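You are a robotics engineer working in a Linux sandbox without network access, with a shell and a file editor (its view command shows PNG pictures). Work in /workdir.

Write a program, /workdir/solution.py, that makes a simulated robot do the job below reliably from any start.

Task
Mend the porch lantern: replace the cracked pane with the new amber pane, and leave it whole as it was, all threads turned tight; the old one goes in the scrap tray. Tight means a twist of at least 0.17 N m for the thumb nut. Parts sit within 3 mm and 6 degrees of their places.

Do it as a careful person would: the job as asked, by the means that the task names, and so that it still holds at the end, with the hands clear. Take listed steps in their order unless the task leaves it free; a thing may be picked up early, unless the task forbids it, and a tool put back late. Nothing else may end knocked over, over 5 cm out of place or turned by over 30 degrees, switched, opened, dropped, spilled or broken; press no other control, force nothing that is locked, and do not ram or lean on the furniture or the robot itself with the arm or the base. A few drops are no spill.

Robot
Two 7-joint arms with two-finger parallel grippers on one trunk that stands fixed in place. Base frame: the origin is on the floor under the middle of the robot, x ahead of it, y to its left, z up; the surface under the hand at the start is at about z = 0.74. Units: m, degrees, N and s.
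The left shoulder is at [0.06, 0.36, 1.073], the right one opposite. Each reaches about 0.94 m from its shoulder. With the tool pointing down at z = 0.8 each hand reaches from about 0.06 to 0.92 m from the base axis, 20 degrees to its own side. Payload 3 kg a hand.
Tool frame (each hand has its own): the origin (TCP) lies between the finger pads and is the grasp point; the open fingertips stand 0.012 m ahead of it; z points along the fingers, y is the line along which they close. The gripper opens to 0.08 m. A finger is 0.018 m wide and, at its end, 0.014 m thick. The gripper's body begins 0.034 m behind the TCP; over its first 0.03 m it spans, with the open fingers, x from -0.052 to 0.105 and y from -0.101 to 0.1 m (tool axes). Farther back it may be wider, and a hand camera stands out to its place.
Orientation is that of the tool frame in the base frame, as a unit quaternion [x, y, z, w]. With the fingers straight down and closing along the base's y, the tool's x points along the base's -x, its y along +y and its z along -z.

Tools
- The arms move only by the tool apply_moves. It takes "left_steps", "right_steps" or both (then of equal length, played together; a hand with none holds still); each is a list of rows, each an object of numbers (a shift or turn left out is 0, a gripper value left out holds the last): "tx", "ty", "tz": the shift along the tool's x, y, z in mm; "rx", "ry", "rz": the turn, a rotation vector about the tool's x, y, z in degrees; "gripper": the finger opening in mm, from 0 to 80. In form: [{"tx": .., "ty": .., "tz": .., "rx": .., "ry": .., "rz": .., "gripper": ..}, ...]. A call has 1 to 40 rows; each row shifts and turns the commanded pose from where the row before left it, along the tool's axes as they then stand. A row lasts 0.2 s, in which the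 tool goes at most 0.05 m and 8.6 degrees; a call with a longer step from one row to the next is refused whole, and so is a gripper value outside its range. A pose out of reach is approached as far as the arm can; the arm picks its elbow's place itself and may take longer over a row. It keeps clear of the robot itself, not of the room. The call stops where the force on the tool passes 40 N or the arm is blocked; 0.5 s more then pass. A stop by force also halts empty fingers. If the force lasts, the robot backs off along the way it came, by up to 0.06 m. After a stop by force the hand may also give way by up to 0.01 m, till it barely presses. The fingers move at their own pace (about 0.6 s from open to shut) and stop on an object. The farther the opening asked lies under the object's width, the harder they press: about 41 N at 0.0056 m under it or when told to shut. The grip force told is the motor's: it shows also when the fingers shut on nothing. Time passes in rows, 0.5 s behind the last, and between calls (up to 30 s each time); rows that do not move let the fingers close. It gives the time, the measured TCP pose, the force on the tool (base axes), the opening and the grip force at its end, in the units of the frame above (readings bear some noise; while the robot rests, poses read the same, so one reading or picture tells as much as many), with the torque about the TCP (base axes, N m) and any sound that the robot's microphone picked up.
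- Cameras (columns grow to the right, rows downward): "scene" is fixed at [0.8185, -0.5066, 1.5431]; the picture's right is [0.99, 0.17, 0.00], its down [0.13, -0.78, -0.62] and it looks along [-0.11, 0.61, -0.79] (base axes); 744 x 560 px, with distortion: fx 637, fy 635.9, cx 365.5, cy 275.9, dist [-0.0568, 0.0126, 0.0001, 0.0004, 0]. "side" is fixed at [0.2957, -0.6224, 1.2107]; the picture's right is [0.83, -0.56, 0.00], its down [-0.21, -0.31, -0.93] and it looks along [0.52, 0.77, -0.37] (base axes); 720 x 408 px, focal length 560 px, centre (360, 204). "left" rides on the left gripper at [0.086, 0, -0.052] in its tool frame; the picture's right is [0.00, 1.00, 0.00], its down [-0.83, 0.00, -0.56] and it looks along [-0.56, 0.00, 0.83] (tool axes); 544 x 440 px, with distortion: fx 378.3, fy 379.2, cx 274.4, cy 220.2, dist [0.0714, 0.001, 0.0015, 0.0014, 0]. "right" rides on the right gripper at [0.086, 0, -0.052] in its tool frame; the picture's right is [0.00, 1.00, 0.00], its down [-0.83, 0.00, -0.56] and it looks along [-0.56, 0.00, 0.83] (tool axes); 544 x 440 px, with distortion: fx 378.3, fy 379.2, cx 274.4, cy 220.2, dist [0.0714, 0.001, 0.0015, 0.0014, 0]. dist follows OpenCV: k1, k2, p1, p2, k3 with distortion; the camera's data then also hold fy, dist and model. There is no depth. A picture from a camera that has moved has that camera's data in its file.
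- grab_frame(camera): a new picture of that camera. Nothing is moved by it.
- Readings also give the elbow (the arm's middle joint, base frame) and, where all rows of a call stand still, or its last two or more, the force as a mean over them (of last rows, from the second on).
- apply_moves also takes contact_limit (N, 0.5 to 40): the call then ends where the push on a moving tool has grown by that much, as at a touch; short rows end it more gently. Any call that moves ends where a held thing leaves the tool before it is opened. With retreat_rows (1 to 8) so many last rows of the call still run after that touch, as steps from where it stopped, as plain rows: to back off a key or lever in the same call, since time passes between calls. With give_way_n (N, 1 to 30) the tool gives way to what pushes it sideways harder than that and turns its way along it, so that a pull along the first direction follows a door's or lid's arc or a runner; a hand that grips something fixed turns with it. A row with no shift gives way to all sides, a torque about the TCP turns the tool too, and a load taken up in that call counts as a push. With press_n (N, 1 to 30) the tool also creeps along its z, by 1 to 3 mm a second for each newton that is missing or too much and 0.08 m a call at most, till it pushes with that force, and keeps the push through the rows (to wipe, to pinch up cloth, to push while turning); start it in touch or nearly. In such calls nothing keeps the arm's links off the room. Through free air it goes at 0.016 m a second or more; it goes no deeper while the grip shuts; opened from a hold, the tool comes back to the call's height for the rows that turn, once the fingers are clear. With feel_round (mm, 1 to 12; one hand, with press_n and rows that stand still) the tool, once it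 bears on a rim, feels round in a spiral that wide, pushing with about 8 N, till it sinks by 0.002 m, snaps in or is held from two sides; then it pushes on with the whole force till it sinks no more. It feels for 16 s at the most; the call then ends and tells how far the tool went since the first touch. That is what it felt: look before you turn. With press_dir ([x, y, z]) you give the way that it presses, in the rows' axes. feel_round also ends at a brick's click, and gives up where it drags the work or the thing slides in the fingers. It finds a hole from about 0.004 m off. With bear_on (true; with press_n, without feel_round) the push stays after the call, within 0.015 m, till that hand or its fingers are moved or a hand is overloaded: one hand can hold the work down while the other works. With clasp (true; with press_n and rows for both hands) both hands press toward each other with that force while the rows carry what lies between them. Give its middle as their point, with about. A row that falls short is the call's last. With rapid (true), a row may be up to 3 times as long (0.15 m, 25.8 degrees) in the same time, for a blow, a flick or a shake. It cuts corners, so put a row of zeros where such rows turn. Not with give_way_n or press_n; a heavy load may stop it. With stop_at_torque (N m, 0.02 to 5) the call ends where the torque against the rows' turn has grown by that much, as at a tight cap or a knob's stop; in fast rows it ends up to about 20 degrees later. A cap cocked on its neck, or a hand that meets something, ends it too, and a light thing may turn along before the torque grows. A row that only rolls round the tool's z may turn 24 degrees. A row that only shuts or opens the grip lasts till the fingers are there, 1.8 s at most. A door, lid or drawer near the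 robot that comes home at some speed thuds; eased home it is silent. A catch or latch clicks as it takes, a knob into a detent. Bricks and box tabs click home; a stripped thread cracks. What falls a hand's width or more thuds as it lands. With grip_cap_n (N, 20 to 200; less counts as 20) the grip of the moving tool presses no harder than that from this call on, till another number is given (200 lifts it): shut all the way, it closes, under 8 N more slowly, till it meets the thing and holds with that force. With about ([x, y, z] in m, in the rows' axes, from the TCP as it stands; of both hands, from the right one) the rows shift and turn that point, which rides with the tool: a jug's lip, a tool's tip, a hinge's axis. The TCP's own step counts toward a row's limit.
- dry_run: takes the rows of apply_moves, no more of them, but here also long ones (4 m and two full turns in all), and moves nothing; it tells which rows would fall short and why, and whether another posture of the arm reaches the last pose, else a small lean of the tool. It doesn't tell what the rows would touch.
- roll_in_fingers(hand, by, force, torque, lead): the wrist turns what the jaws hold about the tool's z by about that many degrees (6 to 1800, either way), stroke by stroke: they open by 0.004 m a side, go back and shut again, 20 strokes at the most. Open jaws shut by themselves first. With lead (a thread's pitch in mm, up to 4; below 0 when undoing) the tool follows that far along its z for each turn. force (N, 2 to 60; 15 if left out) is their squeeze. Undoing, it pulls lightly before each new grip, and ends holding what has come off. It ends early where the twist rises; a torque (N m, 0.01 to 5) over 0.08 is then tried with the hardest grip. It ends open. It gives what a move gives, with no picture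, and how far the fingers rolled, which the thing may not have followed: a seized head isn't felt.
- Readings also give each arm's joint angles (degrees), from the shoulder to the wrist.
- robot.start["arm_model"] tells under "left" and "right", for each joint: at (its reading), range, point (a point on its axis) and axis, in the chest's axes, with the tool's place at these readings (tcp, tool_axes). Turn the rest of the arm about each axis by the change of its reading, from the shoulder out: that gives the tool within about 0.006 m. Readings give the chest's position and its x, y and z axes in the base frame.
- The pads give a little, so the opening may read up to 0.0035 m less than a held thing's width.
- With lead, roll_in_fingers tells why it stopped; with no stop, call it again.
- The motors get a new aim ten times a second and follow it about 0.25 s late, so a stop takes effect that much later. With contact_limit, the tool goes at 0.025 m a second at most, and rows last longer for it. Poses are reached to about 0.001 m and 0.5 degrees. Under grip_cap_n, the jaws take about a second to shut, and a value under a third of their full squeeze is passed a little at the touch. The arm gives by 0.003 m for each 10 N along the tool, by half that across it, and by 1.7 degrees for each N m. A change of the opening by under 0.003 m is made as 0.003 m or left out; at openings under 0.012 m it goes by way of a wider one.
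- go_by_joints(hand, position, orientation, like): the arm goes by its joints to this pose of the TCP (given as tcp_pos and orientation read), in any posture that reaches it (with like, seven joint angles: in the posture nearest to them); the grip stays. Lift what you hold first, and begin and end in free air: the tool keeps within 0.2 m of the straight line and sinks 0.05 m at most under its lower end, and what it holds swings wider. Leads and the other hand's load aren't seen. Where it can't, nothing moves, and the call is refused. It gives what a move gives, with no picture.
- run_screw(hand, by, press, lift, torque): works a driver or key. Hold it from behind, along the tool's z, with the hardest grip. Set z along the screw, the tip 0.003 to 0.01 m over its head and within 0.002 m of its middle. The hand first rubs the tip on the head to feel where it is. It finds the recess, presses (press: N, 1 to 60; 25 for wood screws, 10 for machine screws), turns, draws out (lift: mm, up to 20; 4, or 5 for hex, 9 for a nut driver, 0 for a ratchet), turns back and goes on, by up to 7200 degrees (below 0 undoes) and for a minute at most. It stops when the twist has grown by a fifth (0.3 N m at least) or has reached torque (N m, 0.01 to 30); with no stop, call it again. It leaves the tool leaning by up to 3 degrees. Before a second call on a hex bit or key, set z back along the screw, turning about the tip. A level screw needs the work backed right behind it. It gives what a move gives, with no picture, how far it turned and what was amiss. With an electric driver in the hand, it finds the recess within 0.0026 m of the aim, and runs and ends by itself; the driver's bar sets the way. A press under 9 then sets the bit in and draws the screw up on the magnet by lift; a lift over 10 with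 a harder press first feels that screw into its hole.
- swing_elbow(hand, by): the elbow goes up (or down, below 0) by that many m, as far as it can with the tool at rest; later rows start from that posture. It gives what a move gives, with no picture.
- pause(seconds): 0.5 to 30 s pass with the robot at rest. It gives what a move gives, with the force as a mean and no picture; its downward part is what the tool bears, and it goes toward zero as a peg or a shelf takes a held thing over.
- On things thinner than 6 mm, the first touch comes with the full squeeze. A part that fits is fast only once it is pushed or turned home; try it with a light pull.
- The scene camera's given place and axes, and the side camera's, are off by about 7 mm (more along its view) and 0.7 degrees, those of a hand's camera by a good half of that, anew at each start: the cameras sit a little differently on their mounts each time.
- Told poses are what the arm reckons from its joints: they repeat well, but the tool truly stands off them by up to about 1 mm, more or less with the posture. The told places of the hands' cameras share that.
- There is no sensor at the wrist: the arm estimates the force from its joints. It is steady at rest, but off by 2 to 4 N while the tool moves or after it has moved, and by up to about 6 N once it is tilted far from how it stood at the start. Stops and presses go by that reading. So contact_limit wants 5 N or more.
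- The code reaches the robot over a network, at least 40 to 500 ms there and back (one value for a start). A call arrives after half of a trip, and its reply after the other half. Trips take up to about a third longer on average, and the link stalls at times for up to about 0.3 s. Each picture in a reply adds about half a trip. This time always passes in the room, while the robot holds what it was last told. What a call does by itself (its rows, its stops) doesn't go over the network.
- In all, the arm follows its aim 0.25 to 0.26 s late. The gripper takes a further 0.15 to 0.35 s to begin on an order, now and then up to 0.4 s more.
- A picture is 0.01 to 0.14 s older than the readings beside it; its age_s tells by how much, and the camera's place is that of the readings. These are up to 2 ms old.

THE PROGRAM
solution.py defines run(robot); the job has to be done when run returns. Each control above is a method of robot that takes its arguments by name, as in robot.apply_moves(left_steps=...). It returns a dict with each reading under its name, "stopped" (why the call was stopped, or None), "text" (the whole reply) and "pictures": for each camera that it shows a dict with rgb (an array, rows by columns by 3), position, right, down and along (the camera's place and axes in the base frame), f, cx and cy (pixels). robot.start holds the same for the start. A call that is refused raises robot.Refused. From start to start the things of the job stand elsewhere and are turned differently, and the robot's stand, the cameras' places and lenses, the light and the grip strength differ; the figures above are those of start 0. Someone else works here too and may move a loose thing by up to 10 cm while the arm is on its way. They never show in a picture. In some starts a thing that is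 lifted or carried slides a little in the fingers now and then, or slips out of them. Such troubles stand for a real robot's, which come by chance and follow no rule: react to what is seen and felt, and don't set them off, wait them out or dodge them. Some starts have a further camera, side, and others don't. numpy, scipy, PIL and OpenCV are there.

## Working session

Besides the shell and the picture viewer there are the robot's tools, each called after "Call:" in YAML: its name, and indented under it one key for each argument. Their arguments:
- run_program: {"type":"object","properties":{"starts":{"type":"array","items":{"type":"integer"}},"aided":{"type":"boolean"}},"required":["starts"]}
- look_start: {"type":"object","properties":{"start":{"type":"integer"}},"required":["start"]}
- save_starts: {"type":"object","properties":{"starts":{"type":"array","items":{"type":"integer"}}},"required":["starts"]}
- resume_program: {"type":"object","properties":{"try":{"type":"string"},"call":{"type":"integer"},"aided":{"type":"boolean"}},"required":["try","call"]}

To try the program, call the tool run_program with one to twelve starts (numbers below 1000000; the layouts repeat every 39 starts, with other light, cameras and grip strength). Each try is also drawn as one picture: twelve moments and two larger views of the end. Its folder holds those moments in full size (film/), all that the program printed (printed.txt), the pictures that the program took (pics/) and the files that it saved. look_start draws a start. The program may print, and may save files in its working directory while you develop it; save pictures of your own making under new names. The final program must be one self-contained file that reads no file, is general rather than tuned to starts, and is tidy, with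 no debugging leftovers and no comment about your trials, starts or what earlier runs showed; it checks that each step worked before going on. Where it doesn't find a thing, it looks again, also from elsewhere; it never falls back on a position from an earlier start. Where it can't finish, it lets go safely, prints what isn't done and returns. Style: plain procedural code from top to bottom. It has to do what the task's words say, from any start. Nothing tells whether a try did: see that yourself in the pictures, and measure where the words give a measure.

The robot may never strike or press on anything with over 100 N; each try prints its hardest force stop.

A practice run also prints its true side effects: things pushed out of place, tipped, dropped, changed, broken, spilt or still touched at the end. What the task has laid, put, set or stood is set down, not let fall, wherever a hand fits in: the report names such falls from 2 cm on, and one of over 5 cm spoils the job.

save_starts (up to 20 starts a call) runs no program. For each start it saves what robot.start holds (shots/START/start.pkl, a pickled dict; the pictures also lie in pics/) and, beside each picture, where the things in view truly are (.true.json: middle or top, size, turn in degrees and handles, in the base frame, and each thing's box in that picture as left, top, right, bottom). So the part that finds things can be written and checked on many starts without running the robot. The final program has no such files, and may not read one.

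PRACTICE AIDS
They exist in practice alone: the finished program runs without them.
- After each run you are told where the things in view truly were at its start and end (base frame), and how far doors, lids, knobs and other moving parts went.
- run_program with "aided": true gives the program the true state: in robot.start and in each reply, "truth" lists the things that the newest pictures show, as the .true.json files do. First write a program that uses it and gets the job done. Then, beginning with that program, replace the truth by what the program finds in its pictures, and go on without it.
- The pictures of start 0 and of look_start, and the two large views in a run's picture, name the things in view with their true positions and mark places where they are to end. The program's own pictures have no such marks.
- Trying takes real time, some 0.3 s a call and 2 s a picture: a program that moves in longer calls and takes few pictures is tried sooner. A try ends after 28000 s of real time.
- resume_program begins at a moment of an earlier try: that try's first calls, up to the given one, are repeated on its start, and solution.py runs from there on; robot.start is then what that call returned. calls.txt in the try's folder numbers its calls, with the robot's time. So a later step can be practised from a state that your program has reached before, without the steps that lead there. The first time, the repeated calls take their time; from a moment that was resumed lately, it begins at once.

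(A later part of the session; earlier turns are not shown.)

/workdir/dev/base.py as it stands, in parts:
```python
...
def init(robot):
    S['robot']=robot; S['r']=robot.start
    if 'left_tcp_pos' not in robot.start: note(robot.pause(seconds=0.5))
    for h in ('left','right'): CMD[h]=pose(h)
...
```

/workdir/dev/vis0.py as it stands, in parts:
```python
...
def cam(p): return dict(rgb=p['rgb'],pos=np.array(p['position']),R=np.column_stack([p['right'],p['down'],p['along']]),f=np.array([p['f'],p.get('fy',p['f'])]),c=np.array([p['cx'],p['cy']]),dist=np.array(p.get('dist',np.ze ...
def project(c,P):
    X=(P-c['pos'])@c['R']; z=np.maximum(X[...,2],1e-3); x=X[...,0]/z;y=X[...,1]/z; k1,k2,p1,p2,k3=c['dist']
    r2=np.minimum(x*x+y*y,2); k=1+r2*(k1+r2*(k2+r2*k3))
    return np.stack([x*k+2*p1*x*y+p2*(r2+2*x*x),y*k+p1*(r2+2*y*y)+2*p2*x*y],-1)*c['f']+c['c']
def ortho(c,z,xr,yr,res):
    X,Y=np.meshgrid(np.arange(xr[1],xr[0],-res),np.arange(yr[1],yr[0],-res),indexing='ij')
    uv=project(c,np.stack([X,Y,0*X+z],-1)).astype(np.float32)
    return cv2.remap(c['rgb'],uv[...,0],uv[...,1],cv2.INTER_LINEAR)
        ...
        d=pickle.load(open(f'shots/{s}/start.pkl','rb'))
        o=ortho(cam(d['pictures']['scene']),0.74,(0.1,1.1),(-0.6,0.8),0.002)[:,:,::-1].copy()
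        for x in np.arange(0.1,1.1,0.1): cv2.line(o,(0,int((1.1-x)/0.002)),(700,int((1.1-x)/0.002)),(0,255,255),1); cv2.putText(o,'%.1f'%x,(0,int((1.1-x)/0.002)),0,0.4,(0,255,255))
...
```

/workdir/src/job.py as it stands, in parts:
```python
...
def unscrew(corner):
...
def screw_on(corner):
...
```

```bash
cd /workdir && for s in 2 7 8 9 10; do echo == $s; grep -E "^(nut on|s[0-9]|slow|nut felt)|torque" runs/015_start$s/log.txt | awk '/nut on/{p=1} p' | sed -e 's/p\[[^]]*, /z/' -e 's/(left hand): the torque grew by the amount asked//' | cut -c1-130; done
```

```text
== 2
nut on t568 z0.9023] y58 Fz0.0 w0.0217 | nut d[0.3, -0.4, -7.3] y-55 t0 
   STOP 570.1 row 3 
s0 t570 z0.9022] y8 Fz-0.2 w0.0217 | nut d[0.4, -0.5, -7.2] y-104 t0 | roof d[50.4, -42.5, 2.8] y-85 t0 
slow False t583 z0.9009] y-32 Fz5.1 w0.0217 | nut d[-0.1, -0.7, -5.9] y170 t0 | roof d[49.9, -41.7, 4.1] y-84 t0 
s1 t594 z0.9005] y-230 Fz2.4 w0.0217 | nut d[-0.9, -0.6, -6.5] y-118 t0 | roof d[50.1, -41.6, 4.5] y-84 t0 
s2 t605 z0.9007] y-231 Fz1.8 w0.0228 | nut d[-0.1, 0.1, -7.7] y-46 t0 | roof d[49.9, -42.9, 4.3] y-85 t0 
s3 t618 z0.9001] y-231 Fz3.2 w0.0217 | nut d[-0.3, -0.8, -8.1] y18 t0 | roof d[49.7, -42.8, 4.9] y-85 t0 
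s4 t629 z0.9007] y-231 Fz2.1 w0.0228 | nut d[-1.2, 0.4, -9.7] y90 t0 | roof d[47.8, -42.6, 4.3] y-87 t0 
s5 t640 z0.9005] y-231 Fz2.9 w0.0217 | nut d[-0.1, -0.3, -9.5] y153 t0 | roof d[48.9, -44.3, 4.5] y-87 t0 
s6 t651 z0.9005] y-230 Fz3.3 w0.0228 | nut d[0.0, -0.8, -10.5] y-135 t0 | roof d[48.0, -45.8, 4.5] y-87 t0 
s7 t662 z0.9008] y-231 Fz6.5 w0.0217 | nut d[-0.2, -0.9, -11.8] y-72 t0 | roof d[47.8, -44.9, 4.2] y-87 t0 
   STOP 671.2 row 2 
s8 t671 z0.9015] y34 Fz-0.4 w0.0217 | nut d[0.4, 0.1, -12.5] y-78 t0 | roof d[45.4, -46.9, 3.5] y-90 t0 
   STOP 681.1 row 16 
slow True t681 z0.9008] y15 Fz-0.3 w0.0217 | nut d[0.7, -0.2, -11.8] y-97 t0 | roof d[39.7, -52.2, 4.2] y-98 t0 
nut on t725 z0.9026] y58 Fz1.1 w0.0217 | nut d[-0.1, 0.1, -7.6] y-55 t0 
s0 t729 z0.9021] y-230 Fz1.7 w0.0217 | nut d[-0.2, 0.3, -8.1] y17 t0 | roof d[-39.2, 52.3, 2.9] y-99 t0 
s1 t739 z0.9015] y-231 Fz0.9 w0.0228 | nut d[0.2, -1.0, -8.5] y90 t0 | roof d[-38.8, 51.0, 3.5] y-98 t0 
s2 t750 z0.9007] y-231 Fz2.6 w0.0217 | nut d[0.2, -0.7, -7.7] y152 t0 | roof d[-38.8, 51.3, 4.3] y-98 t0 
s3 t763 z0.8999] y-231 Fz3.3 w0.0228 | nut d[-0.4, -0.6, -7.9] y-135 t0 | roof d[-39.4, 51.4, 5.1] y-98 t0 
s4 t775 z0.9007] y-231 Fz2.3 w0.0217 | nut d[-0.3, -0.6, -9.7] y-72 t0 | roof d[-39.3, 51.4, 4.3] y-98 t0 
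   STOP 786.7 row 11 
s5 t787 z0.9011] y-195 Fz-0.3 w0.0228 | nut d[0.8, -0.9, -11.1] y36 t0 | roof d[-39.2, 51.1, 3.9] y-98 t0 
slow False t801 z0.9006] y-32 Fz2.9 w0.0217 | nut d[-1.2, 0.3, -10.6] y-54 t0 | roof d[-40.2, 52.3, 4.4] y-98 t0 
s6 t811 z0.9008] y-230 Fz3.8 w0.0217 | nut d[0.1, -1.4, -11.8] y18 t0 | roof d[-36.9, 51.6, 4.2] y-100 t0 
s7 t822 z0.9007] y-230 Fz2.3 w0.0217 | nut d[-0.4, -0.8, -11.7] y109 t0 | roof d[54.6, -35.8, 4.3] y102 t0 
   STOP 833.3 row 12 
s8 t833 z0.9007] y-231 Fz-0.2 w0.0217 | nut d[-0.7, -0.2, -11.7] y-161 t0 | roof d[29.3, 57.8, 4.3] y-162 t0 
   STOP 843.3 row 8 
slow True t843 z0.9011] y37 Fz0.7 w0.0217 | nut d[-1.4, -1.2, -12.1] y-165 t0 | roof d[31.6, 54.8, 3.9] y-166 t0 
== 7
nut on t579 z0.9055] y58 Fz0.4 w0.0216 | nut d[0.5, -0.2, -7.5] y-54 t1 
nut felt t596 z0.9022] y58 Fz3.7 w0.0216 | nut d[-0.1, -0.1, -7.2] y-55 t0 
s0 t601 z0.9012] y-230 Fz9.1 w0.0216 | nut d[0.1, 0.3, -7.2] y17 t0 | roof d[47.1, -44.7, 3.8] y-89 t0 
s1 t612 z0.9009] y-231 Fz1.6 w0.0231 | nut d[-0.1, 0.6, -7.9] y89 t0 | roof d[46.9, -44.4, 4.1] y-89 t0 
s2 t624 z0.9001] y-231 Fz3.4 w0.0225 | nut d[-0.2, 0.6, -7.1] y160 t0 | roof d[47.8, -44.4, 4.9] y-89 t0 
s3 t635 z0.8998] y-231 Fz4.8 w0.0216 | nut d[-0.1, 0.7, -7.8] y-120 t0 | roof d[46.9, -44.3, 5.2] y-89 t0 
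s4 t648 z0.9004] y-230 Fz2.1 w0.0231 | nut d[0.6, -0.6, -9.4] y-47 t0 | roof d[47.6, -45.6, 4.6] y-89 t0 
   STOP 657.9 row 4 
s5 t658 z0.9012] y-23 Fz-0.1 w0.0216 | nut d[1.0, -0.4, -10.2] y-134 t0 | roof d[48.0, -44.4, 3.8] y-89 t0 
slow False t671 z0.9008] y-33 Fz4.0 w0.0225 | nut d[0.2, -0.2, -9.8] y135 t0 | roof d[47.2, -45.2, 4.2] y-89 t0 
s6 t682 z0.9015] y-230 Fz3.4 w0.0225 | nut d[0.3, 0.0, -11.5] y-153 t0 | roof d[47.3, -45.0, 3.5] y-89 t0 
s7 t694 z0.9001] y-231 Fz3.6 w0.0216 | nut d[-0.8, 1.0, -11.1] y-74 t0 | roof d[44.2, -45.0, 4.9] y-91 t0 
   STOP 702.6 row 2 
s8 t703 z0.9022] y50 Fz-1.6 w0.0219 | nut d[0.8, 0.7, -13.2] y-70 t0 | roof d[45.8, -45.3, 2.8] y-90 t0 
   STOP 712.4 row 10 
slow True t712 z0.9018] y33 Fz-0.2 w0.0213 | nut d[2.1, 0.8, -12.8] y-80 t0 | roof d[47.1, -45.2, 3.2] y-91 t0 
nut on t752 z0.9022] y58 Fz-0.3 w0.0225 | nut d[0.6, 0.5, -7.2] y-65 t0 
s0 t756 z0.9016] y-230 Fz2.4 w0.0225 | nut d[0.5, -0.3, -7.6] y8 t0 | roof d[-45.5, 47.7, 3.4] y-91 t0 
s1 t768 z0.8998] y-230 Fz1.8 w0.0231 | nut d[0.1, 0.7, -6.8] y80 t0 | roof d[-45.9, 48.7, 5.2] y-91 t0 
s2 t780 z0.9008] y-231 Fz3.0 w0.0216 | nut d[1.0, -0.1, -7.8] y152 t0 | roof d[-43.0, 47.9, 4.2] y-93 t0 
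s3 t792 z0.9008] y-231 Fz1.9 w0.0231 | nut d[0.6, -0.1, -8.8] y-136 t0 | roof d[-43.4, 48.9, 4.2] y-93 t0 
s4 t803 z0.9014] y-230 Fz3.2 w0.0222 | nut d[0.4, 0.4, -10.4] y-65 t0 | roof d[-43.6, 48.4, 3.6] y-93 t0 
s5 t814 z0.9008] y-230 Fz3.3 w0.0216 | nut d[0.4, 0.5, -10.8] y17 t0 | roof d[-43.6, 48.5, 4.2] y-93 t0 
s6 t826 z0.8997] y-231 Fz3.5 w0.0231 | nut d[0.0, -0.1, -10.7] y88 t0 | roof d[-44.0, 48.9, 5.3] y-93 t0 
   STOP 836.3 row 9 
s7 t836 z0.9004] y-126 Fz1.0 w0.0216 | nut d[0.8, 1.0, -11.4] y-104 t0 | roof d[-31.2, 58.0, 4.6] y-105 t0 
   STOP 845.6 row 5 
slow True t846 z0.9019] y47 Fz0.3 w0.0213 | nut d[0.6, 0.3, -12.9] y-110 t0 | roof d[-29.4, 58.3, 3.1] y-107 t0 
== 8
nut on t611 z0.9039] y58 Fz-0.4 w0.0231 | nut d[0.3, -0.1, -8.9] y-83 t0 
s0 t615 z0.9031] y-230 Fz1.6 w0.0231 | nut d[0.3, -0.4, -9.1] y-11 t0 | roof d[49.3, -44.4, 1.9] y-87 t0 
s1 t628 z0.9021] y-230 Fz1.8 w0.0215 | nut d[0.7, -0.4, -9.1] y62 t0 | roof d[49.7, -44.4, 2.9] y-87 t0 
s2 t640 z0.9009] y-231 Fz1.1 w0.0231 | nut d[0.2, -0.1, -7.9] y134 t0 | roof d[49.2, -43.1, 4.1] y-87 t0 
   STOP 650.2 row 3 
s3 t650 z0.9012] y8 Fz-1.4 w0.0224 | nut d[0.5, 0.5, -9.2] y85 t0 | roof d[48.5, -43.5, 3.8] y-87 t0 
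slow False t668 z0.9016] y-32 Fz7.0 w0.0215 | nut d[0.3, -0.1, -9.6] y-10 t0 | roof d[49.3, -44.1, 3.4] y-87 t0 
s4 t682 z0.9004] y-230 Fz2.2 w0.0215 | nut d[0.6, -0.5, -9.4] y62 t0 | roof d[48.6, -44.5, 4.6] y-87 t0 
s5 t696 z0.9007] y-231 Fz3.0 w0.0228 | nut d[-0.1, 0.4, -9.7] y134 t0 | roof d[47.9, -42.6, 4.3] y-87 t0 
s6 t708 z0.9003] y-231 Fz3.0 w0.0215 | nut d[0.6, 0.0, -10.3] y-161 t0 | roof d[48.6, -43.0, 4.7] y-87 t0 
s7 t720 z0.9005] y-231 Fz2.9 w0.0228 | nut d[0.3, -0.2, -11.5] y-89 t0 | roof d[48.3, -44.2, 4.5] y-87 t0 
   STOP 730.8 row 3 
s8 t731 z0.9011] y26 Fz-1.1 w0.0215 | nut d[0.8, 0.1, -12.1] y-133 t0 | roof d[36.8, -53.9, 3.9] y-101 t0 
   STOP 739.3 row 3 
slow True t739 z0.9021] y51 Fz-1.2 w0.0224 | nut d[0.7, 0.7, -13.1] y-140 t0 | roof d[30.7, -57.3, 2.9] y-107 t0 
nut on t782 z0.9027] y58 Fz-0.2 w0.0218 | nut d[0.8, 0.0, -7.7] y77 t0 
   STOP 784.6 row 3 
s0 t785 z0.9025] y-0 Fz-0.1 w0.0215 | nut d[1.0, 0.1, -7.5] y20 t0 | roof d[-31.0, 57.1, 2.5] y-106 t0 
slow False t798 z0.9018] y-32 Fz5.6 w0.0228 | nut d[0.5, 0.0, -6.8] y-69 t0 | roof d[-30.5, 57.0, 3.2] y-106 t0 
s1 t811 z0.9002] y-230 Fz2.6 w0.0228 | nut d[1.5, -0.8, -6.2] y5 t0 | roof d[-29.5, 56.2, 4.8] y-106 t0 
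s2 t826 z0.9009] y-230 Fz0.2 w0.0228 | nut d[-0.4, 1.1, -7.9] y76 t0 | roof d[-30.4, 58.1, 4.1] y-107 t0 
   STOP 838.3 row 8 
s3 t838 z0.9012] y-115 Fz-1.9 w0.0215 | nut d[1.1, 0.7, -8.2] y-93 t0 | roof d[-28.9, 58.7, 3.8] y-107 t0 
slow False t854 z0.9006] y-32 Fz3.6 w0.0215 | nut d[-0.5, 0.6, -8.6] y171 t0 | roof d[-30.5, 58.6, 4.4] y-107 t0 
s4 t865 z0.9009] y-230 Fz4.0 w0.0215 | nut d[0.8, -1.2, -9.9] y-117 t0 | roof d[-29.2, 56.8, 4.1] y-107 t0 
s5 t878 z0.9004] y-231 Fz1.8 w0.0228 | nut d[0.3, -0.1, -9.4] y-45 t0 | roof d[-29.7, 57.9, 4.6] y-107 t0 
s6 t891 z0.9006] y-230 Fz1.3 w0.0224 | nut d[1.5, -1.0, -10.6] y26 t0 | roof d[-29.5, 57.0, 4.4] y-107 t0 
s7 t903 z0.9] y-231 Fz2.3 w0.0215 | nut d[0.1, 0.7, -11.0] y107 t0 | roof d[-28.9, 58.7, 5.0] y-109 t0 
   STOP 913.7 row 3 
s8 t914 z0.9012] y15 Fz0.1 w0.0228 | nut d[-0.6, 0.4, -12.2] y70 t0 | roof d[-29.6, 58.4, 3.8] y-108 t0 
   STOP 924.6 row 8 
slow True t925 z0.9023] y36 Fz-1.1 w0.0215 | nut d[0.2, 0.7, -13.3] y58 t0 | roof d[-28.8, 58.7, 2.7] y-108 t0 
== 9
nut on t596 z0.9063] y58 Fz-5.4 w0.0216 | nut d[-0.1, -0.6, -10.3] y-54 t0 
nut felt t614 z0.9053] y57 Fz7.8 w0.0216 | nut d[0.4, 0.1, -10.3] y-55 t0 
s0 t619 z0.9046] y-230 Fz9.7 w0.0216 | nut d[-0.2, 0.2, -10.6] y18 t0 | roof d[44.8, -45.8, 0.4] y-90 t0 
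s1 t630 z0.9032] y-231 Fz1.9 w0.0227 | nut d[0.1, -0.6, -10.2] y91 t0 | roof d[45.1, -46.6, 1.8] y-90 t0 
s2 t642 z0.9018] y-231 Fz3.3 w0.0216 | nut d[0.4, -0.5, -8.8] y153 t0 | roof d[44.4, -46.5, 3.2] y-91 t0 
s3 t653 z0.9021] y-231 Fz1.8 w0.0227 | nut d[-1.1, 0.5, -10.1] y-135 t0 | roof d[42.9, -46.5, 2.9] y-92 t0 
s4 t665 z0.901] y-230 Fz2.7 w0.0216 | nut d[0.4, -1.2, -10.0] y-73 t0 | roof d[44.4, -49.2, 4.0] y-92 t0 
s5 t677 z0.9004] y-231 Fz2.7 w0.023 | nut d[0.2, -0.2, -10.4] y-1 t0 | roof d[44.2, -48.2, 4.6] y-92 t0 
s6 t688 z0.9002] y-231 Fz1.6 w0.0216 | nut d[0.0, -1.2, -11.2] y62 t0 | roof d[44.0, -48.2, 4.8] y-93 t0 
   STOP 699.9 row 9 
s7 t700 z0.8999] y-121 Fz-0.2 w0.0216 | nut d[0.6, -0.3, -10.9] y-99 t0 | roof d[42.6, -49.3, 5.1] y-94 t0 
   STOP 708.3 row 3 
slow True t708 z0.9013] y55 Fz-1.0 w0.0216 | nut d[0.6, 0.2, -12.3] y-102 t0 | roof d[43.6, -47.8, 3.7] y-93 t0 
nut on t748 z0.9029] y58 Fz-0.9 w0.023 | nut d[-0.6, -0.8, -7.9] y-36 t0 
s0 t753 z0.9019] y-230 Fz2.1 w0.023 | nut d[-0.7, -0.6, -7.9] y36 t0 | roof d[-43.7, 48.4, 3.1] y-93 t0 
s1 t765 z0.9011] y-230 Fz2.3 w0.0216 | nut d[0.1, 0.0, -8.1] y108 t0 | roof d[-43.9, 49.0, 3.9] y-93 t0 
s2 t776 z0.9005] y-230 Fz1.2 w0.023 | nut d[0.3, -0.6, -7.5] y-180 t0 | roof d[-43.7, 48.4, 4.5] y-93 t0 
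s3 t788 z0.9004] y-231 Fz1.4 w0.0216 | nut d[0.4, 0.0, -8.4] y-119 t0 | roof d[-43.6, 48.0, 4.6] y-93 t0 
s4 t800 z0.9004] y-230 Fz1.4 w0.023 | nut d[-0.2, 0.3, -9.4] y-46 t0 | roof d[-43.2, 48.3, 4.6] y-93 t0 
s5 t812 z0.8997] y-230 Fz1.0 w0.0216 | nut d[0.6, -0.7, -9.7] y18 t0 | roof d[-43.4, 48.3, 5.3] y-93 t0 
s6 t823 z0.9001] y-230 Fz2.6 w0.0227 | nut d[0.6, -0.9, -11.1] y91 t0 | roof d[-42.4, 48.1, 4.9] y-94 t0 
   STOP 834.4 row 8 
s7 t834 z0.9011] y-85 Fz0.2 w0.0216 | nut d[0.3, 0.2, -12.1] y-63 t0 | roof d[-40.7, 50.2, 3.9] y-96 t0 
   STOP 843.8 row 6 
slow True t844 z0.902] y43 Fz-0.7 w0.0213 | nut d[-0.9, -0.6, -13.0] y-69 t0 | roof d[-40.9, 50.4, 3.0] y-97 t0 
== 10
nut on t585 z0.9022] y58 Fz1.9 w0.0215 | nut d[0.5, 0.1, -7.2] y-53 t0 
s0 t589 z0.9014] y-230 Fz4.3 w0.0215 | nut d[0.4, -0.2, -7.4] y18 t0 | roof d[48.4, -44.2, 3.6] y-87 t0 
s1 t601 z0.9006] y-231 Fz2.9 w0.023 | nut d[0.8, 0.5, -7.6] y90 t0 | roof d[48.8, -43.5, 4.4] y-87 t0 
s2 t613 z0.9006] y-231 Fz3.7 w0.0215 | nut d[0.1, 0.4, -7.6] y153 t0 | roof d[48.1, -43.6, 4.4] y-87 t0 
s3 t625 z0.9012] y-231 Fz2.7 w0.0226 | nut d[0.0, 0.8, -9.2] y-135 t0 | roof d[48.0, -43.2, 3.8] y-87 t0 
s4 t638 z0.8999] y-230 Fz4.4 w0.0222 | nut d[0.3, 0.6, -8.9] y-65 t0 | roof d[48.3, -43.4, 5.1] y-87 t0 
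s5 t650 z0.9001] y-231 Fz4.4 w0.0215 | nut d[0.6, 0.5, -10.1] y18 t0 | roof d[48.6, -43.5, 4.9] y-87 t0 
s6 t665 z0.9009] y-230 Fz3.6 w0.023 | nut d[-0.1, 0.1, -11.9] y90 t0 | roof d[47.9, -43.9, 4.1] y-87 t0 
   STOP 675.9 row 9 
s7 t676 z0.9012] y-105 Fz1.8 w0.0215 | nut d[0.2, -0.3, -12.2] y-82 t0 | roof d[45.2, -46.3, 3.8] y-91 t0 
   STOP 684.5 row 3 
slow True t684 z0.9013] y56 Fz0.4 w0.023 | nut d[0.5, -0.3, -12.3] y-80 t0 | roof d[46.5, -45.3, 3.7] y-89 t0 
nut on t723 z0.9022] y58 Fz0.2 w0.0226 | nut d[0.7, 1.1, -7.2] y52 t0 
s0 t728 z0.9014] y-230 Fz2.3 w0.0226 | nut d[-0.2, 0.7, -7.4] y124 t0 | roof d[-53.2, 38.7, 3.6] y-80 t0 
s1 t739 z0.9011] y-230 Fz2.2 w0.0215 | nut d[0.8, 0.8, -8.1] y-163 t0 | roof d[-53.2, 37.8, 3.9] y-81 t0 
s2 t751 z0.9012] y-230 Fz2.8 w0.023 | nut d[-0.1, 0.8, -8.2] y-91 t0 | roof d[-53.1, 38.8, 3.8] y-81 t0 
s3 t763 z0.9001] y-231 Fz3.5 w0.0215 | nut d[0.2, 0.4, -8.1] y-27 t0 | roof d[-52.8, 38.4, 4.9] y-81 t0 
s4 t774 z0.9004] y-231 Fz3.8 w0.023 | nut d[0.3, 0.2, -9.4] y44 t0 | roof d[-52.7, 39.2, 4.6] y-81 t0 
s5 t786 z0.901] y-230 Fz3.2 w0.0215 | nut d[0.3, 0.0, -11.0] y108 t0 | roof d[-52.7, 38.0, 4.0] y-80 t0 
s6 t798 z0.9014] y-231 Fz4.2 w0.0226 | nut d[0.3, 0.6, -12.4] y-179 t0 | roof d[-52.7, 38.6, 3.6] y-81 t0 
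   STOP 808.9 row 8 
s7 t809 z0.9004] y-98 Fz0.4 w0.0215 | nut d[-0.1, -0.2, -11.4] y13 t0 | roof d[-44.1, 47.8, 4.6] y-92 t0 
   STOP 820.3 row 12 
slow True t820 z0.9001] y24 Fz1.0 w0.0215 | nut d[0.3, 0.5, -11.1] y2 t0 | roof d[-35.7, 54.5, 4.9] y-102 t0 
```

```bash
cd /workdir && cat > dev/orth.py <<'E'
import sys,cv2,numpy as np,pickle
sys.path.insert(0,'dev')
from vis0 import *
out,n,name,z,half,res=sys.argv[1],int(sys.argv[2]),sys.argv[3],float(sys.argv[4]),float(sys.argv[5]),float(sys.argv[6]); ims=[]
for f in sys.argv[7:]:
    d=pickle.load(open(f,'rb')); c=cam(list(d['pictures'].values())[0])
    t=[t for t in d['truth'] if t['name']==name and 'centre' in t]
    if not t: continue
    x,y,_=t[0]['centre']
    im=ortho(c,z,(x-half,x+half),(y-half,y+half),res)[:,:,::-1].copy(); k=int(2*half/res)
    im=cv2.resize(im,(k,k)); im=(255*(im/255.)**0.75).astype(np.uint8)
    cv2.putText(im,f.split('/')[-2][4:]+f.split('/')[-1][:12],(5,14),0,0.45,(0,255,255),1); ims.append(im)
while len(ims)%n: ims.append(ims[0]*0)
cv2.imwrite(out,np.vstack([np.hstack(ims[i:i+n]) for i in range(0,len(ims),n)]))
E
python dev/orth.py v/a.png 3 'lantern frame' 0.8775 0.075 0.0003 runs/015_start2/0{49,50,67}*.pkl $(ls runs/015_start9/*scrap_pane.pkl | head -1) $(ls runs/015_start9/*glaze.pkl | tail -1) $(ls runs/015_start7/*glaze.pkl | tail -1); grep -h -E "^(nut up|lantern t|roof up)" runs/015_start*/log.txt | awk '{for(i=1;i<=NF;i++) if($i~/^Fz/) printf "%s:%s ",$1,$i}'; grep -E "^(u[0-9]|loose|nut up)|STOP" runs/015_start4/log.txt | head -28 | cut -c1-170
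```

```text
lantern:Fz-6.5 nut:Fz1.2 nut:Fz-0.3 roof:Fz-3.2 lantern:Fz-6.5 lantern:Fz-6.4 nut:Fz-0.6 nut:Fz-1.7 roof:Fz-2.9 lantern:Fz-7.1 lantern:Fz-7.5 nut:Fz-1.7 nut:Fz-1.7 roof:Fz-2.4 lantern:Fz-6.8 lantern:Fz-6.8 nut:Fz0.2 nut:Fz-7.9 roof:Fz-6.8 lantern:Fz-6.2 nut:Fz-1.3 nut:Fz-0.8 roof:Fz-2.6 lantern:Fz-7.1 nut:Fz-1.4 nut:Fz-2.2 roof:Fz-3.2 lantern:Fz-6.7 lantern:Fz-7.8 nut:Fz-1.1 nut:Fz-1.4 roof:Fz-3.1 lantern:Fz-7.8 lantern:Fz-8.3 nut:Fz-2.9 nut:Fz-2.2 roof:Fz-4.0 lantern:Fz-8.3 loose t121 p[0.4627, 0.0616, 0.9017] y-158 Fz6.7 w0.0229 | roof d[46.3, -45.6, 3.3] y-90 t0 
u0 t131 p[0.4626, 0.0623, 0.9024] y59 Fz3.4 w0.0215 | nut d[-0.6, -0.3, -12.4] y-100 t0 | roof d[46.4, -45.3, 2.6] y-89 t0 
u1 t144 p[0.4629, 0.0616, 0.9033] y59 Fz2.8 w0.0229 | nut d[0.1, 0.4, -12.3] y-172 t0 | roof d[46.1, -45.6, 1.7] y-89 t0 
u2 t155 p[0.4634, 0.0627, 0.9035] y59 Fz4.3 w0.0215 | nut d[-0.4, -0.7, -11.5] y125 t0 | roof d[45.6, -45.7, 1.5] y-90 t0 
u3 t166 p[0.4629, 0.0622, 0.9035] y59 Fz2.7 w0.0229 | nut d[0.1, -0.2, -11.5] y53 t0 | roof d[46.1, -46.2, 1.5] y-89 t0 
   STOP 178.8 row 12 (left hand): the torque grew by the amount asked
u4 t179 p[0.4627, 0.0619, 0.9041] y27 Fz0.0 w0.0215 | nut d[0.3, 0.1, -11.1] y-41 t0 | roof d[46.3, -44.9, 0.9] y-90 t0 
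u5 t189 p[0.4636, 0.0629, 0.9048] y59 Fz3.4 w0.0226 | nut d[-0.6, 0.1, -10.8] y-112 t0 | roof d[46.4, -45.9, 0.2] y-90 t0 
u6 t201 p[0.4626, 0.0614, 0.9043] y59 Fz3.6 w0.0215 | nut d[0.4, 0.6, -9.3] y171 t0 | roof d[46.4, -44.4, 0.7] y-89 t0 
u7 t213 p[0.4632, 0.0625, 0.9039] y59 Fz0.4 w0.0229 | nut d[-0.2, 0.5, -8.9] y99 t0 | roof d[45.8, -45.5, 1.1] y-89 t0 
u8 t224 p[0.4634, 0.0624, 0.9038] y59 Fz0.9 w0.0223 | nut d[-0.4, 0.6, -8.8] y27 t0 | roof d[45.6, -45.4, 1.2] y-90 t0 
u9 t235 p[0.4635, 0.0621, 0.9033] y59 Fz0.3 w0.0226 | nut d[0.5, 0.9, -8.3] y-65 t0 | roof d[-5.5, 64.9, 1.7] y50 t0 
nut up t244 p[0.4628, 0.062, 0.9196] y59 Fz0.2 w0.0226 | nut d[0.2, 1.0, -8.6] y-65 t1 | roof d[-5.8, 65.0, -14.6] y50 t0 
   STOP 256.4 row 1 (left hand): the force on the tool changed by as much as was asked
   STOP 279.2 row 1 (left hand): the force on the tool changed by as much as was asked
loose t285 p[0.4526, 0.1904, 0.9106] y-158 Fz4.6 w0.0342 | roof d[5.4, 2.6, -5.6] y43 t0 
   STOP 291.4 row 2 (left hand): the torque grew by the amount asked
u0 t291 p[0.4537, 0.1917, 0.9112] y-228 Fz5.6 w0.0319 | nut d[63.3, 21.3, -22.2] y-20 t0 | roof d[3.3, -4.7, -6.2] y-21 t0 
   STOP 297.8 row 2 (left hand): the torque grew by the amount asked
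u1 t298 p[0.4539, 0.1911, 0.9113] y-231 Fz3.5 w0.0319 | nut d[64.1, 18.9, -22.3] y-23 t0 | roof d[3.1, -4.1, -6.3] y-24 t0 
   STOP 304.1 row 2 (left hand): the torque grew by the amount asked
u2 t304 p[0.4541, 0.1913, 0.9114] y-230 Fz1.6 w0.0319 | nut d[64.9, 18.7, -22.4] y-23 t0 | roof d[3.9, -4.3, -6.4] y-25 t0 
   STOP 310.5 row 2 (left hand): the torque grew by the amount asked
u3 t310 p[0.4541, 0.1909, 0.9111] y-230 Fz1.2 w0.0322 | nut d[64.9, 17.1, -22.1] y-25 t0 | roof d[2.9, -3.9, -6.1] y-27 t0 
   STOP 316.7 row 2 (left hand): the torque grew by the amount asked
u4 t317 p[0.454, 0.191, 0.911] y-230 Fz0.3 w0.0322 | nut d[66.0, 16.0, -22.0] y-26 t0 | roof d[4.0, -4.0, -6.0] y-27 t0 
   STOP 323.4 row 2 (left hand): the torque grew by the amount asked
u5 t323 p[0.4549, 0.1903, 0.9111] y-207 Fz-1.5 w0.0319 | nut d[55.1, 39.7, -22.1] y-3 t0 | roof d[5.1, -2.3, -6.1] y-5 t0 
```

View /workdir/v/a.png

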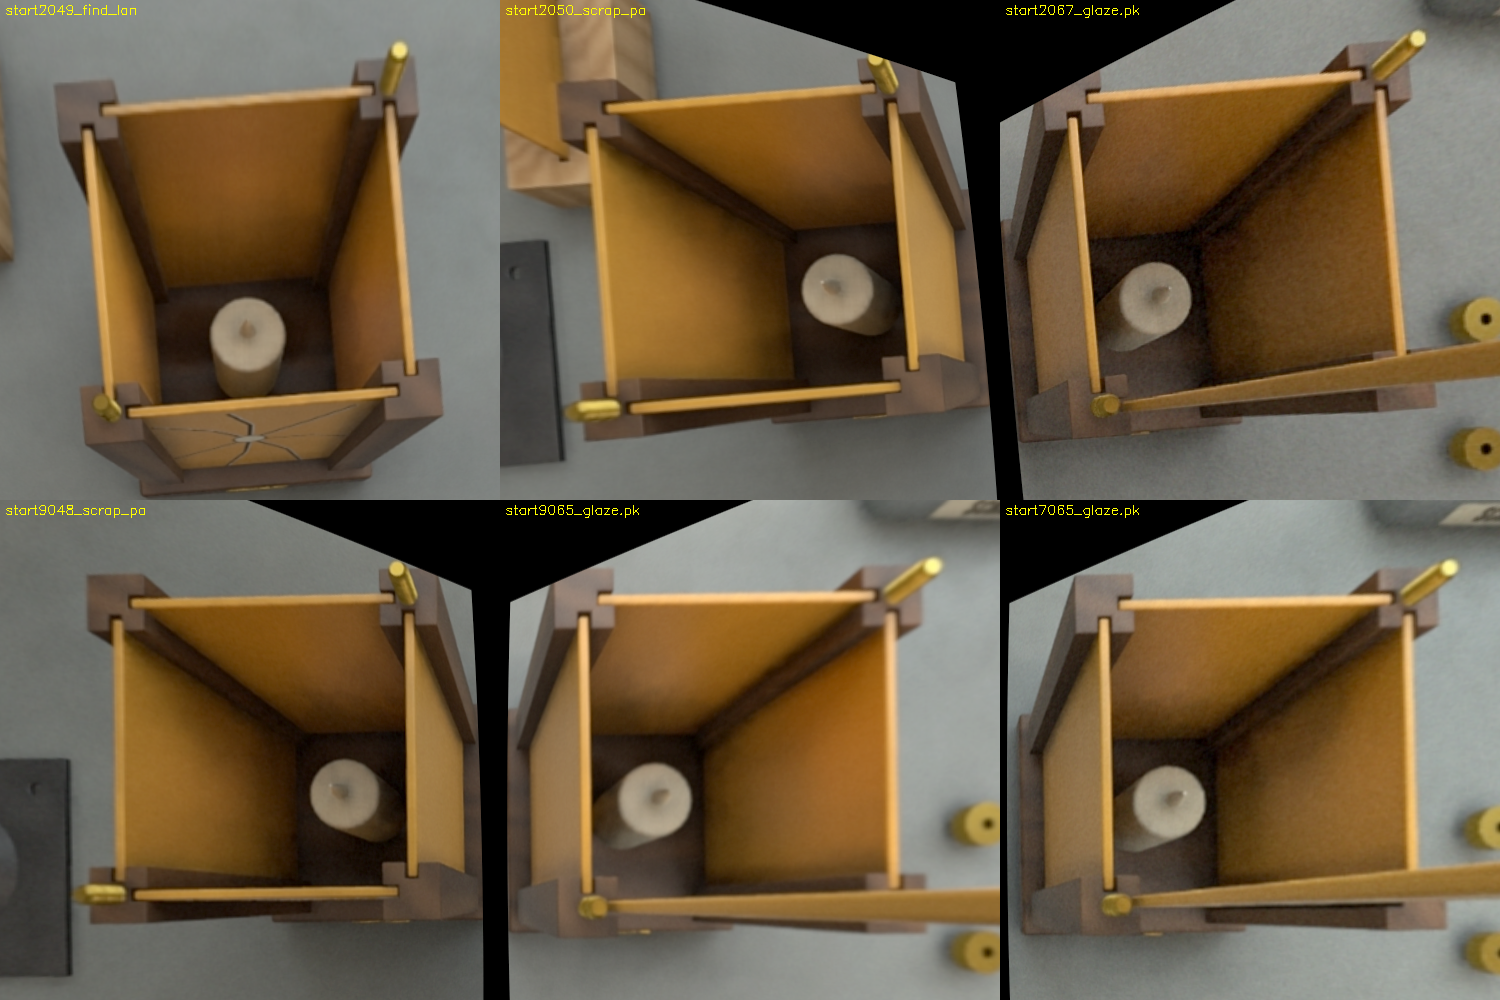

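```bash
cd /workdir && grep -H -B1 -A3 -E "left the tool" runs/01[2-5]_start*/log.txt | cut -c6-190 | head -60
```

```text
015_start10/log.txt-nut up t370 p[0.6056, 0.023, 0.9193] y58 Fz-0.3 w0.0215 | nut d[0.4, 1.0, -8.3] y-8 t0 | roof d[-47.6, 44.0, -14.3] y-87 t0 
015_start10/log.txt:   STOP 372.7 row 4 (left hand): the held thing left the tool
015_start10/log.txt-NUT LOST t373 p[0.5828, -0.0534, 0.9258] y30 Fz1.1 w0.0 | nut d[-94.8, -80.6, -178.8] y-48 t0 
015_start10/log.txt-roof up t384 p[0.5579, 0.0676, 0.9351] y3 Fz-3.2 w0.0328 | roof d[-0.9, 0.4, -10.1] y-87 t0 
015_start10/log.txt-roof over t395 p[0.5284, 0.314, 0.8039] y3 Fz-0.9 w0.0328 | roof d[-0.4, 1.0, -9.9] y-87 t1 

015_start11/log.txt-roof up t399 p[0.4555, 0.0125, 0.9363] y4 Fz-2.9 w0.033 | roof d[0.5, -0.5, -11.3] y-86 t0 
015_start11/log.txt:   STOP 400.5 row 1 (left hand): the held thing left the tool
015_start11/log.txt-roof over t400 p[0.4561, 0.0119, 0.9606] y4 Fz-0.1 w0.0 | roof d[-0.1, 0.1, -55.6] y-86 t0 
015_start11/log.txt-   STOP 406.3 row 3 (left hand): the force on the tool changed by as much as was asked
015_start11/log.txt-tray [0.708, -0.19, 0.752]

015_start11/log.txt-regrip t545 p[0.3297, 0.0138, 0.8458] y-86 Fz0.2 w0.0025 | pane d[1.3, 2.2, -45.8] y-86 t2 
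015_start11/log.txt:   STOP 546.9 row 4 (left hand): the held thing left the tool
015_start11/log.txt-insert 1 6.9 5.8 stuck False t557 p[0.413, -0.0279, 1.024] y-86 Fz0.2 w0.0 | pane d[46.0, -6.1, -207.0] y4 t0 | frame d[43.0, 39.9, -209.0] y-86 t0 
015_start11/log.txt-in t562 p[0.4125, -0.0269, 0.9174] y-86 Fz-0.8 w0.0 | pane d[46.5, -7.1, -100.4] y4 t0 | frame d[43.5, 38.9, -102.4] y-86 t0 
015_start11/log.txt-glazed t570 p[0.451, 0.012, 1.0] y0 Fz0.2 w0.0241 | pane d[8.0, -46.0, -183.0] y4 t0 

015_start4/log.txt-nut gripped 0.0226 0.0223 t792 p[0.4503, -0.2559, 0.7544] y45 Fz0.0 w0.0223 | nut d[-0.3, -0.1, -7.4] y103 t0 
015_start4/log.txt:   STOP 794.4 row 6 (left hand): the held thing left the tool
015_start4/log.txt-NUT LOST t794 p[0.4502, -0.2557, 0.9166] y45 Fz0.0 w0.0 | nut d[30.8, 61.7, -165.6] y-105 t90 
015_start4/log.txt-nut [0.481, -0.194, 0.751] 90
015_start4/log.txt-nut [0.481, -0.194, 0.751] 90

015_start4/log.txt-nut gripped 0.0223 0.0139 t870 p[0.4465, -0.1929, 0.7551] y45 Fz1.2 w0.0139 | nut d[0.5, -0.1, -4.1] y-136 t89 
015_start4/log.txt:   STOP 872.7 row 6 (left hand): the held thing left the tool
015_start4/log.txt-NUT LOST t873 p[0.4458, -0.1938, 0.9044] y45 Fz-0.9 w0.0 | nut d[-61.8, -82.2, -153.4] y-127 t90 
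015_start4/log.txt-nut [0.384, -0.276, 0.751] 90
015_start4/log.txt-nut [0.384, -0.276, 0.751] 90

015_start5/log.txt-nut up t360 p[0.5052, -0.0318, 0.9189] y58 Fz-0.8 w0.0216 | nut d[-0.2, -1.2, -7.9] y-10 t0 | roof d[-48.2, 42.8, -13.9] y-88 t0 
015_start5/log.txt:   STOP 369.4 row 5 (left hand): the held thing left the tool
015_start5/log.txt-NUT LOST t369 p[0.4576, -0.1851, 0.7851] y0 Fz2.7 w0.0 | nut d[-0.6, -0.9, -38.1] y-68 t0 
015_start5/log.txt-roof up t381 p[0.4575, 0.0109, 0.9353] y2 Fz-2.6 w0.0331 | roof d[0.5, -0.9, -10.3] y-88 t0 
015_start5/log.txt-roof over t392 p[0.4283, 0.2649, 0.8049] y2 Fz1.1 w0.0331 | roof d[0.7, 0.1, -10.9] y-88 t1 

015_start5/log.txt-nut held t771 p[0.6003, 0.2442, 0.9583] y0 Fz1.1 w0.0216 | nut d[1.7, -0.2, -11.3] y-112 t1 
015_start5/log.txt:   STOP 772.6 row 4 (left hand): the held thing left the tool
015_start5/log.txt-   STOP 777.6 row 5 (left hand): the force on the tool changed by as much as was asked
015_start5/log.txt-nut on t778 p[0.4698, 0.1734, 0.9013] y56 Fz1.5 w0.0 | nut d[-61.8, -126.4, -12.3] y62 t0 
015_start5/log.txt-   STOP 779.9 row 3 (left hand): the torque grew by the amount asked
```

```bash
cd /workdir && cat > dev/col.py <<'E'
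import sys,glob,pickle,numpy as np,cv2
sys.path.insert(0,'dev')
from vis0 import *
S={}
def samp(c,P,k):
    uv=project(c,np.array(P,float))
    if not((uv>4).all() and (uv[:,0]<540).all() and (uv[:,1]<325).all()): return
    v=np.median(cv2.blur(c['rgb'],(3,3))[uv[:,1].round().astype(int),uv[:,0].round().astype(int)].astype(float),0)
    S.setdefault(k,[]).append([v.max(),(v[0]-v[2])/v.max(),(v[1]-v[2])/max(v[0]-v[2],1),v[1]/v[0],v[2]/v[1]])
for f in glob.glob('runs/01[245]_start*/*.pkl'):
    if '_n_' in f: continue
    d=pickle.load(open(f,'rb')); c=cam(list(d['pictures'].values())[0])
    for t in d['truth']:
        if 'centre' not in t: continue
        p=np.array(t['centre']); a=np.radians(t['yaw']); ex=np.array([np.cos(a),np.sin(a),0]); ey=np.array([-ex[1],ex[0],0]); up=np.array([0,0,1.])
        ring=np.array([[np.cos(k),np.sin(k),0] for k in np.arange(8)*np.pi/4])
        if t['name']=='thumb nut' and (p[2]<0.75 and 'fetch' in f or 0.885<p[2]<0.89): samp(c,p+0.007*up+ring*0.008,'nut')
        if t['name']=='lantern roof' and 'find' in f: samp(c,p-0.023*up+ring*0.05,'roof'); samp(c,(p*[1,1,0])+0.74*up+ring[[2,3,4,5,6]]*0.13,'table')
        if t['name']=='pane stand' and 'take_new' in f: samp(c,[p+0.015*up+ex*i+ey*j for i in(-.04,0,.04) for j in(-.02,.02)],'stand')
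        if t['name']=='amber pane' and p[2]<0.81 and abs(ey@(c['pos']-p))>0.05 and ('take_new' in f or '002_' in f): samp(c,[p+ex*i+up*j for i in(-.03,0,.03) for j in(-.01,.02,.04)],'pane')
        if t['name']=='cracked pane' and '002_' in f: samp(c,[p+ex*i+up*j for i in(-.025,0.025) for j in(-.03,.0,.03)],'cracked')
        if t['name']=='scrap tray' and 'find_tray' in f: samp(c,(p*[1,1,0])+0.744*up+ring*0.03,'tray')
np.set_printoptions(precision=2,suppress=True,linewidth=200)
for k,v in S.items(): print(k,len(v)); print(np.percentile(v,[0,3,50,97,100],axis=0).T)
E
python dev/col.py
```

```text
nut 430
[[ 45.    77.94 168.25 255.   255.  ]
 [ -0.01   0.4    0.68   0.8    0.82]
 [ -2.5    0.62   0.74   0.99   1.24]
 [  0.66   0.72   0.83   0.99   1.04]
 [  0.24   0.28   0.39   0.62   1.03]]
roof 76
[[54.   60.12 71.75 89.75 94.5 ]
 [-0.12 -0.08 -0.02  0.06  0.08]
 [-3.   -2.    0.    3.25  4.  ]
 [ 0.97  0.98  1.02  1.08  1.09]
 [ 0.93  0.96  1.    1.03  1.04]]
tray 8
[[148.5  152.18 179.75 193.53 195.  ]
 [ -0.11  -0.11  -0.04   0.02   0.02]
 [-11.   -10.37  -1.5    1.82   2.  ]
 [  1.     1.     1.04   1.07   1.07]
 [  0.98   0.98   1.01   1.06   1.06]]
pane 13
[[100.   103.6  148.   194.04 198.  ]
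 [  0.64   0.64   0.7    0.75   0.76]
 [  0.51   0.51   0.54   0.58   0.58]
 [  0.64   0.64   0.69   0.71   0.72]
 [  0.37   0.38   0.43   0.51   0.51]]
stand 16
[[129.5  134.   161.25 184.12 187.5 ]
 [  0.43   0.44   0.47   0.52   0.52]
 [  0.5    0.5    0.52   0.58   0.59]
 [  0.75   0.75   0.78   0.81   0.81]
 [  0.61   0.63   0.69   0.7    0.71]]
cracked 12
[[ 89.    91.47 118.5  133.19 135.5 ]
 [  0.75   0.75   0.77   0.81   0.81]
 [  0.51   0.51   0.55   0.59   0.6 ]
 [  0.62   0.62   0.66   0.69   0.7 ]
 [  0.3    0.3    0.35   0.38   0.38]]
table 1
[[82.   82.   82.   82.   82.  ]
 [ 0.04  0.04  0.04  0.04  0.04]
 [ 1.33  1.33  1.33  1.33  1.33]
 [ 1.01  1.01  1.01  1.01  1.01]
 [ 0.95  0.95  0.95  0.95  0.95]]
```

```bash
cd /workdir && for f in runs/01[2-5]_start*/log.txt; do echo "== $f"; grep -E "^(old gripped|old out|old held|new gripped|new up|new held|insert|regrip|in t)" $f | sed -E 's/ p\[[^]]*, ([0-9.]+)\] y[-0-9]+ Fz[-0-9.]+ / z\1 /; s/\| (frame|stand).*//; s/pane d//; s/ y[-0-9]+ t/ t/' | awk '{printf "%s; ", $0} END{print ""}' | sed -E 's/ +/ /g'; done | cut -c1-620
```

```text
== runs/015_start10/log.txt
old gripped t425 z0.8599 w0.0023 | [0.1, 0.4, -41.9] t0 ; old out t430 z1.0362 w0.0023 | [-0.3, 1.0, -42.2] t0 ; old held t432 z1.0345 w0.0023 | [0.3, 1.1, -42.5] t0 ; new gripped t479 z0.8441 w0.0023 | [0.4, 3.1, -37.1] t3 ; new up t482 z0.9043 w0.0023 | [-0.1, 2.6, -37.3] t3 ; new held t488 z1.0403 w0.0023 | [0.4, -0.4, -37.3] t0 ; insert 0 7.2 6.8 stuck False t508 z0.9601 w0.0023 | [0.0, 0.3, -37.1] t0 ; in t513 z0.8593 w0.0023 | [0.3, -0.1, -37.3] t0 ; 
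== runs/015_start11/log.txt
old gripped t430 z0.9156 w0.0238 | [0.0, -2.1, -98.6] t0 ; old out t436 z1.0912 w0.0241 | [-0.9, -2.1, -274.2] t0 ; old held t438 z1.0349 w0.0241 | [-49.8, 201.1, -217.9] t0 ; new gripped t492 z0.8446 w0.0025 | [1.0, 1.6, -37.6] t3 ; new up t495 z0.9047 w0.0025 | [0.4, 1.6, -37.7] t3 ; new held t500 z1.0402 w0.0025 | [-0.5, -0.5, -37.2] t0 ; insert 0 0.2 0.3 stuck True t519 z0.9787 w0.0025 | [-0.2, -0.4, -37.7] t0 ; new held t523 z1.0394 w0.0025 | [0.1, -0.2, -37.4] t0 ; regrip t545 z0.8458 w0.0025 | [1.3, 2.2, -45.8] t2 ; insert 1 6.9 5.8 stuck False t557 z1.024 w0.0 | [46.0, -6.1, -207.0] t0 ; in t562 z0.9174 w
== runs/015_start2/log.txt
old gripped t415 z0.8595 w0.0023 | [-0.5, 0.0, -42.5] t0 ; old out t420 z1.0358 w0.0023 | [0.0, 0.0, -41.8] t0 ; old held t422 z1.0344 w0.0023 | [-0.9, 0.2, -42.4] t0 ; new gripped t467 z0.8448 w0.0027 | [-0.1, 1.7, -37.8] t3 ; new up t469 z0.9048 w0.0027 | [0.4, 1.6, -37.8] t3 ; new held t474 z1.0401 w0.0027 | [-0.3, -1.3, -37.1] t0 ; insert 0 6.2 5.9 stuck False t496 z0.9606 w0.0027 | [-0.2, -0.4, -37.6] t1 ; in t500 z0.8594 w0.0027 | [-0.2, -1.0, -37.4] t0 ; 
== runs/015_start4/log.txt
old gripped t429 z0.999 w0.0238 | [-8.3, 20.5, -182.0] t0 ; old out t433 z1.1086 w0.0238 | [-7.0, 25.1, -291.6] t0 ; old held t437 z1.0365 w0.0238 | [-53.0, 196.1, -219.5] t0 ; new gripped t497 z0.8443 w0.0026 | [-0.5, 2.1, -37.3] t3 ; new up t500 z0.904 w0.0026 | [-0.6, 1.8, -37.0] t3 ; new held t507 z1.041 w0.0026 | [-0.2, -0.2, -37.0] t0 ; insert 0 0.0 0.3 stuck True t550 z0.9779 w0.0026 | [0.5, -0.7, -35.9] t1 ; new held t557 z1.0398 w0.0026 | [0.3, 0.9, -35.8] t0 ; regrip t574 z0.839 w0.0026 | [-0.2, -0.1, -40.0] t0 ; insert 1 0.7 0.8 stuck True t618 z0.9803 w0.0026 | [0.2, -0.4, -39.3] t1 ; new held t626 z1
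== runs/015_start5/log.txt
old gripped t421 z0.8598 w0.0025 | [0.6, -0.5, -42.8] t0 ; old out t426 z1.0356 w0.0025 | [-0.2, -1.1, -41.6] t0 ; old held t429 z1.0347 w0.0025 | [0.1, -0.4, -41.7] t0 ; new gripped t476 z0.8436 w0.0025 | [0.3, 1.1, -36.6] t3 ; new up t479 z0.9036 w0.0025 | [-0.2, 1.3, -35.6] t3 ; new held t484 z1.0416 w0.0025 | [0.7, -0.4, -35.6] t0 ; insert 0 6.1 6.9 stuck False t508 z0.9587 w0.0025 | [0.5, -0.5, -36.7] t0 ; in t513 z0.8596 w0.0025 | [0.7, -0.3, -36.6] t0 ; 
== runs/015_start7/log.txt
old gripped t414 z0.8596 w0.0024 | [0.6, 0.4, -42.6] t0 ; old out t419 z1.036 w0.0024 | [0.0, 0.7, -42.0] t0 ; old held t421 z1.0347 w0.0024 | [-0.2, 0.5, -41.7] t0 ; new gripped t468 z0.844 w0.0024 | [-0.3, 2.4, -37.0] t3 ; new up t470 z0.9045 w0.0024 | [-0.4, 1.8, -36.5] t3 ; new held t476 z1.0403 w0.0024 | [0.3, 0.2, -37.3] t0 ; insert 0 5.7 6.4 stuck False t500 z0.9603 w0.0024 | [0.1, 0.6, -36.3] t0 ; in t505 z0.8594 w0.0024 | [0.0, 0.5, -36.4] t0 ; 
== runs/015_start8/log.txt
old gripped t446 z0.8603 w0.0026 | [0.0, -0.9, -43.3] t0 ; old out t452 z1.0358 w0.0026 | [-0.2, -1.0, -41.8] t0 ; old held t454 z1.0348 w0.0026 | [0.0, -0.1, -42.8] t0 ; new gripped t504 z0.8448 w0.0026 | [0.3, 2.6, -37.8] t3 ; new up t507 z0.9043 w0.0026 | [0.2, 2.6, -37.3] t3 ; new held t512 z1.0407 w0.0026 | [0.1, 0.5, -37.7] t0 ; insert 0 6.0 6.6 stuck False t536 z0.9612 w0.0026 | [0.2, 0.6, -37.2] t0 ; in t541 z0.8592 w0.0026 | [0.9, 0.1, -37.2] t0 ; 
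== runs/015_start9/log.txt
old gripped t423 z0.8593 w0.0024 | [-0.4, -0.4, -42.3] t0 ; old out t428 z1.0363 w0.0024 | [0.8, 0.0, -42.3] t0 ; old held t431 z1.0335 w0.0024 | [0.1, -0.7, -41.5] t0 ; new gripped t477 z0.8443 w0.0024 | [-1.3, 1.7, -37.3] t3 ; new up t480 z0.9036 w0.0024 | [-1.6, 0.9, -36.6] t3 ; new held t485 z1.0392 w0.0024 | [0.3, 0.8, -37.2] t0 ; insert 0 6.8 6.7 stuck False t518 z0.9609 w0.0024 | [0.4, 0.8, -36.9] t0 ; in t523 z0.859 w0.0024 | [0.1, -0.4, -37.0] t0 ; 
```

View /workdir/runs/015_start11/film.png

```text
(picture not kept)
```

```bash
cd /workdir && python - <<'E'
import pickle,glob,cv2,numpy as np
ims=[]
for r in ['012_start1','014_start2','014_start3','014_start6','015_start2','015_start7','015_start9']:
    for pat in ['*old_held*','*new_held*']:
        for f in sorted(glob.glob(f'runs/{r}/{pat}'))[:1]:
            d=pickle.load(open(f,'rb')); h,p=list(d['pictures'].items())[0]
            im=p['rgb'][20:440,240:310,::-1]; im=cv2.resize(im,None,fx=1.6,fy=1.8,interpolation=cv2.INTER_CUBIC); im=(255*(im/255.)**0.7).astype(np.uint8)
            tcp=np.array(d[h+'_tcp_pos']); t=min([t for t in d['truth'] if 'pane' in t['name'] and 'centre' in t],key=lambda t:np.linalg.norm(t['centre']-tcp))
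            cv2.putText(im,'%.0f'%((t['centre'][2]-tcp[2])*1000),(2,14),0,0.5,(0,255,255),1); ims.append(im)
top=np.hstack(ims)
import sys; sys.path.insert(0,'dev')
from vis0 import *
row=[]
for f in sorted(glob.glob('runs/015_start*/*screw_on.pkl'))[::2][:8]:
    d=pickle.load(open(f,'rb')); c=cam(d['pictures']['left'])
    im=c['rgb'][110:210,232:332,::-1]; row.append(cv2.resize((255*(im/255.)**0.7).astype(np.uint8),(196,196),interpolation=cv2.INTER_CUBIC))
row2=[]
for f in sorted(glob.glob('runs/015_start*/*unscrew.pkl'))[1::2][:8]:
    d=pickle.load(open(f,'rb')); c=cam(d['pictures']['left'])
    im=c['rgb'][115:235,222:342,::-1]; row2.append(cv2.resize((255*(im/255.)**0.7).astype(np.uint8),(196,196),interpolation=cv2.INTER_CUBIC))
W=1568
def pad(a): o=np.zeros((a.shape[0],W,3),np.uint8); o[:,:min(W,a.shape[1])]=a[:,:W]; return o
cv2.imwrite('v/a.png',np.vstack([pad(top),pad(np.hstack(row)),pad(np.hstack(row2))]))
E
```

```text
(no output)
```

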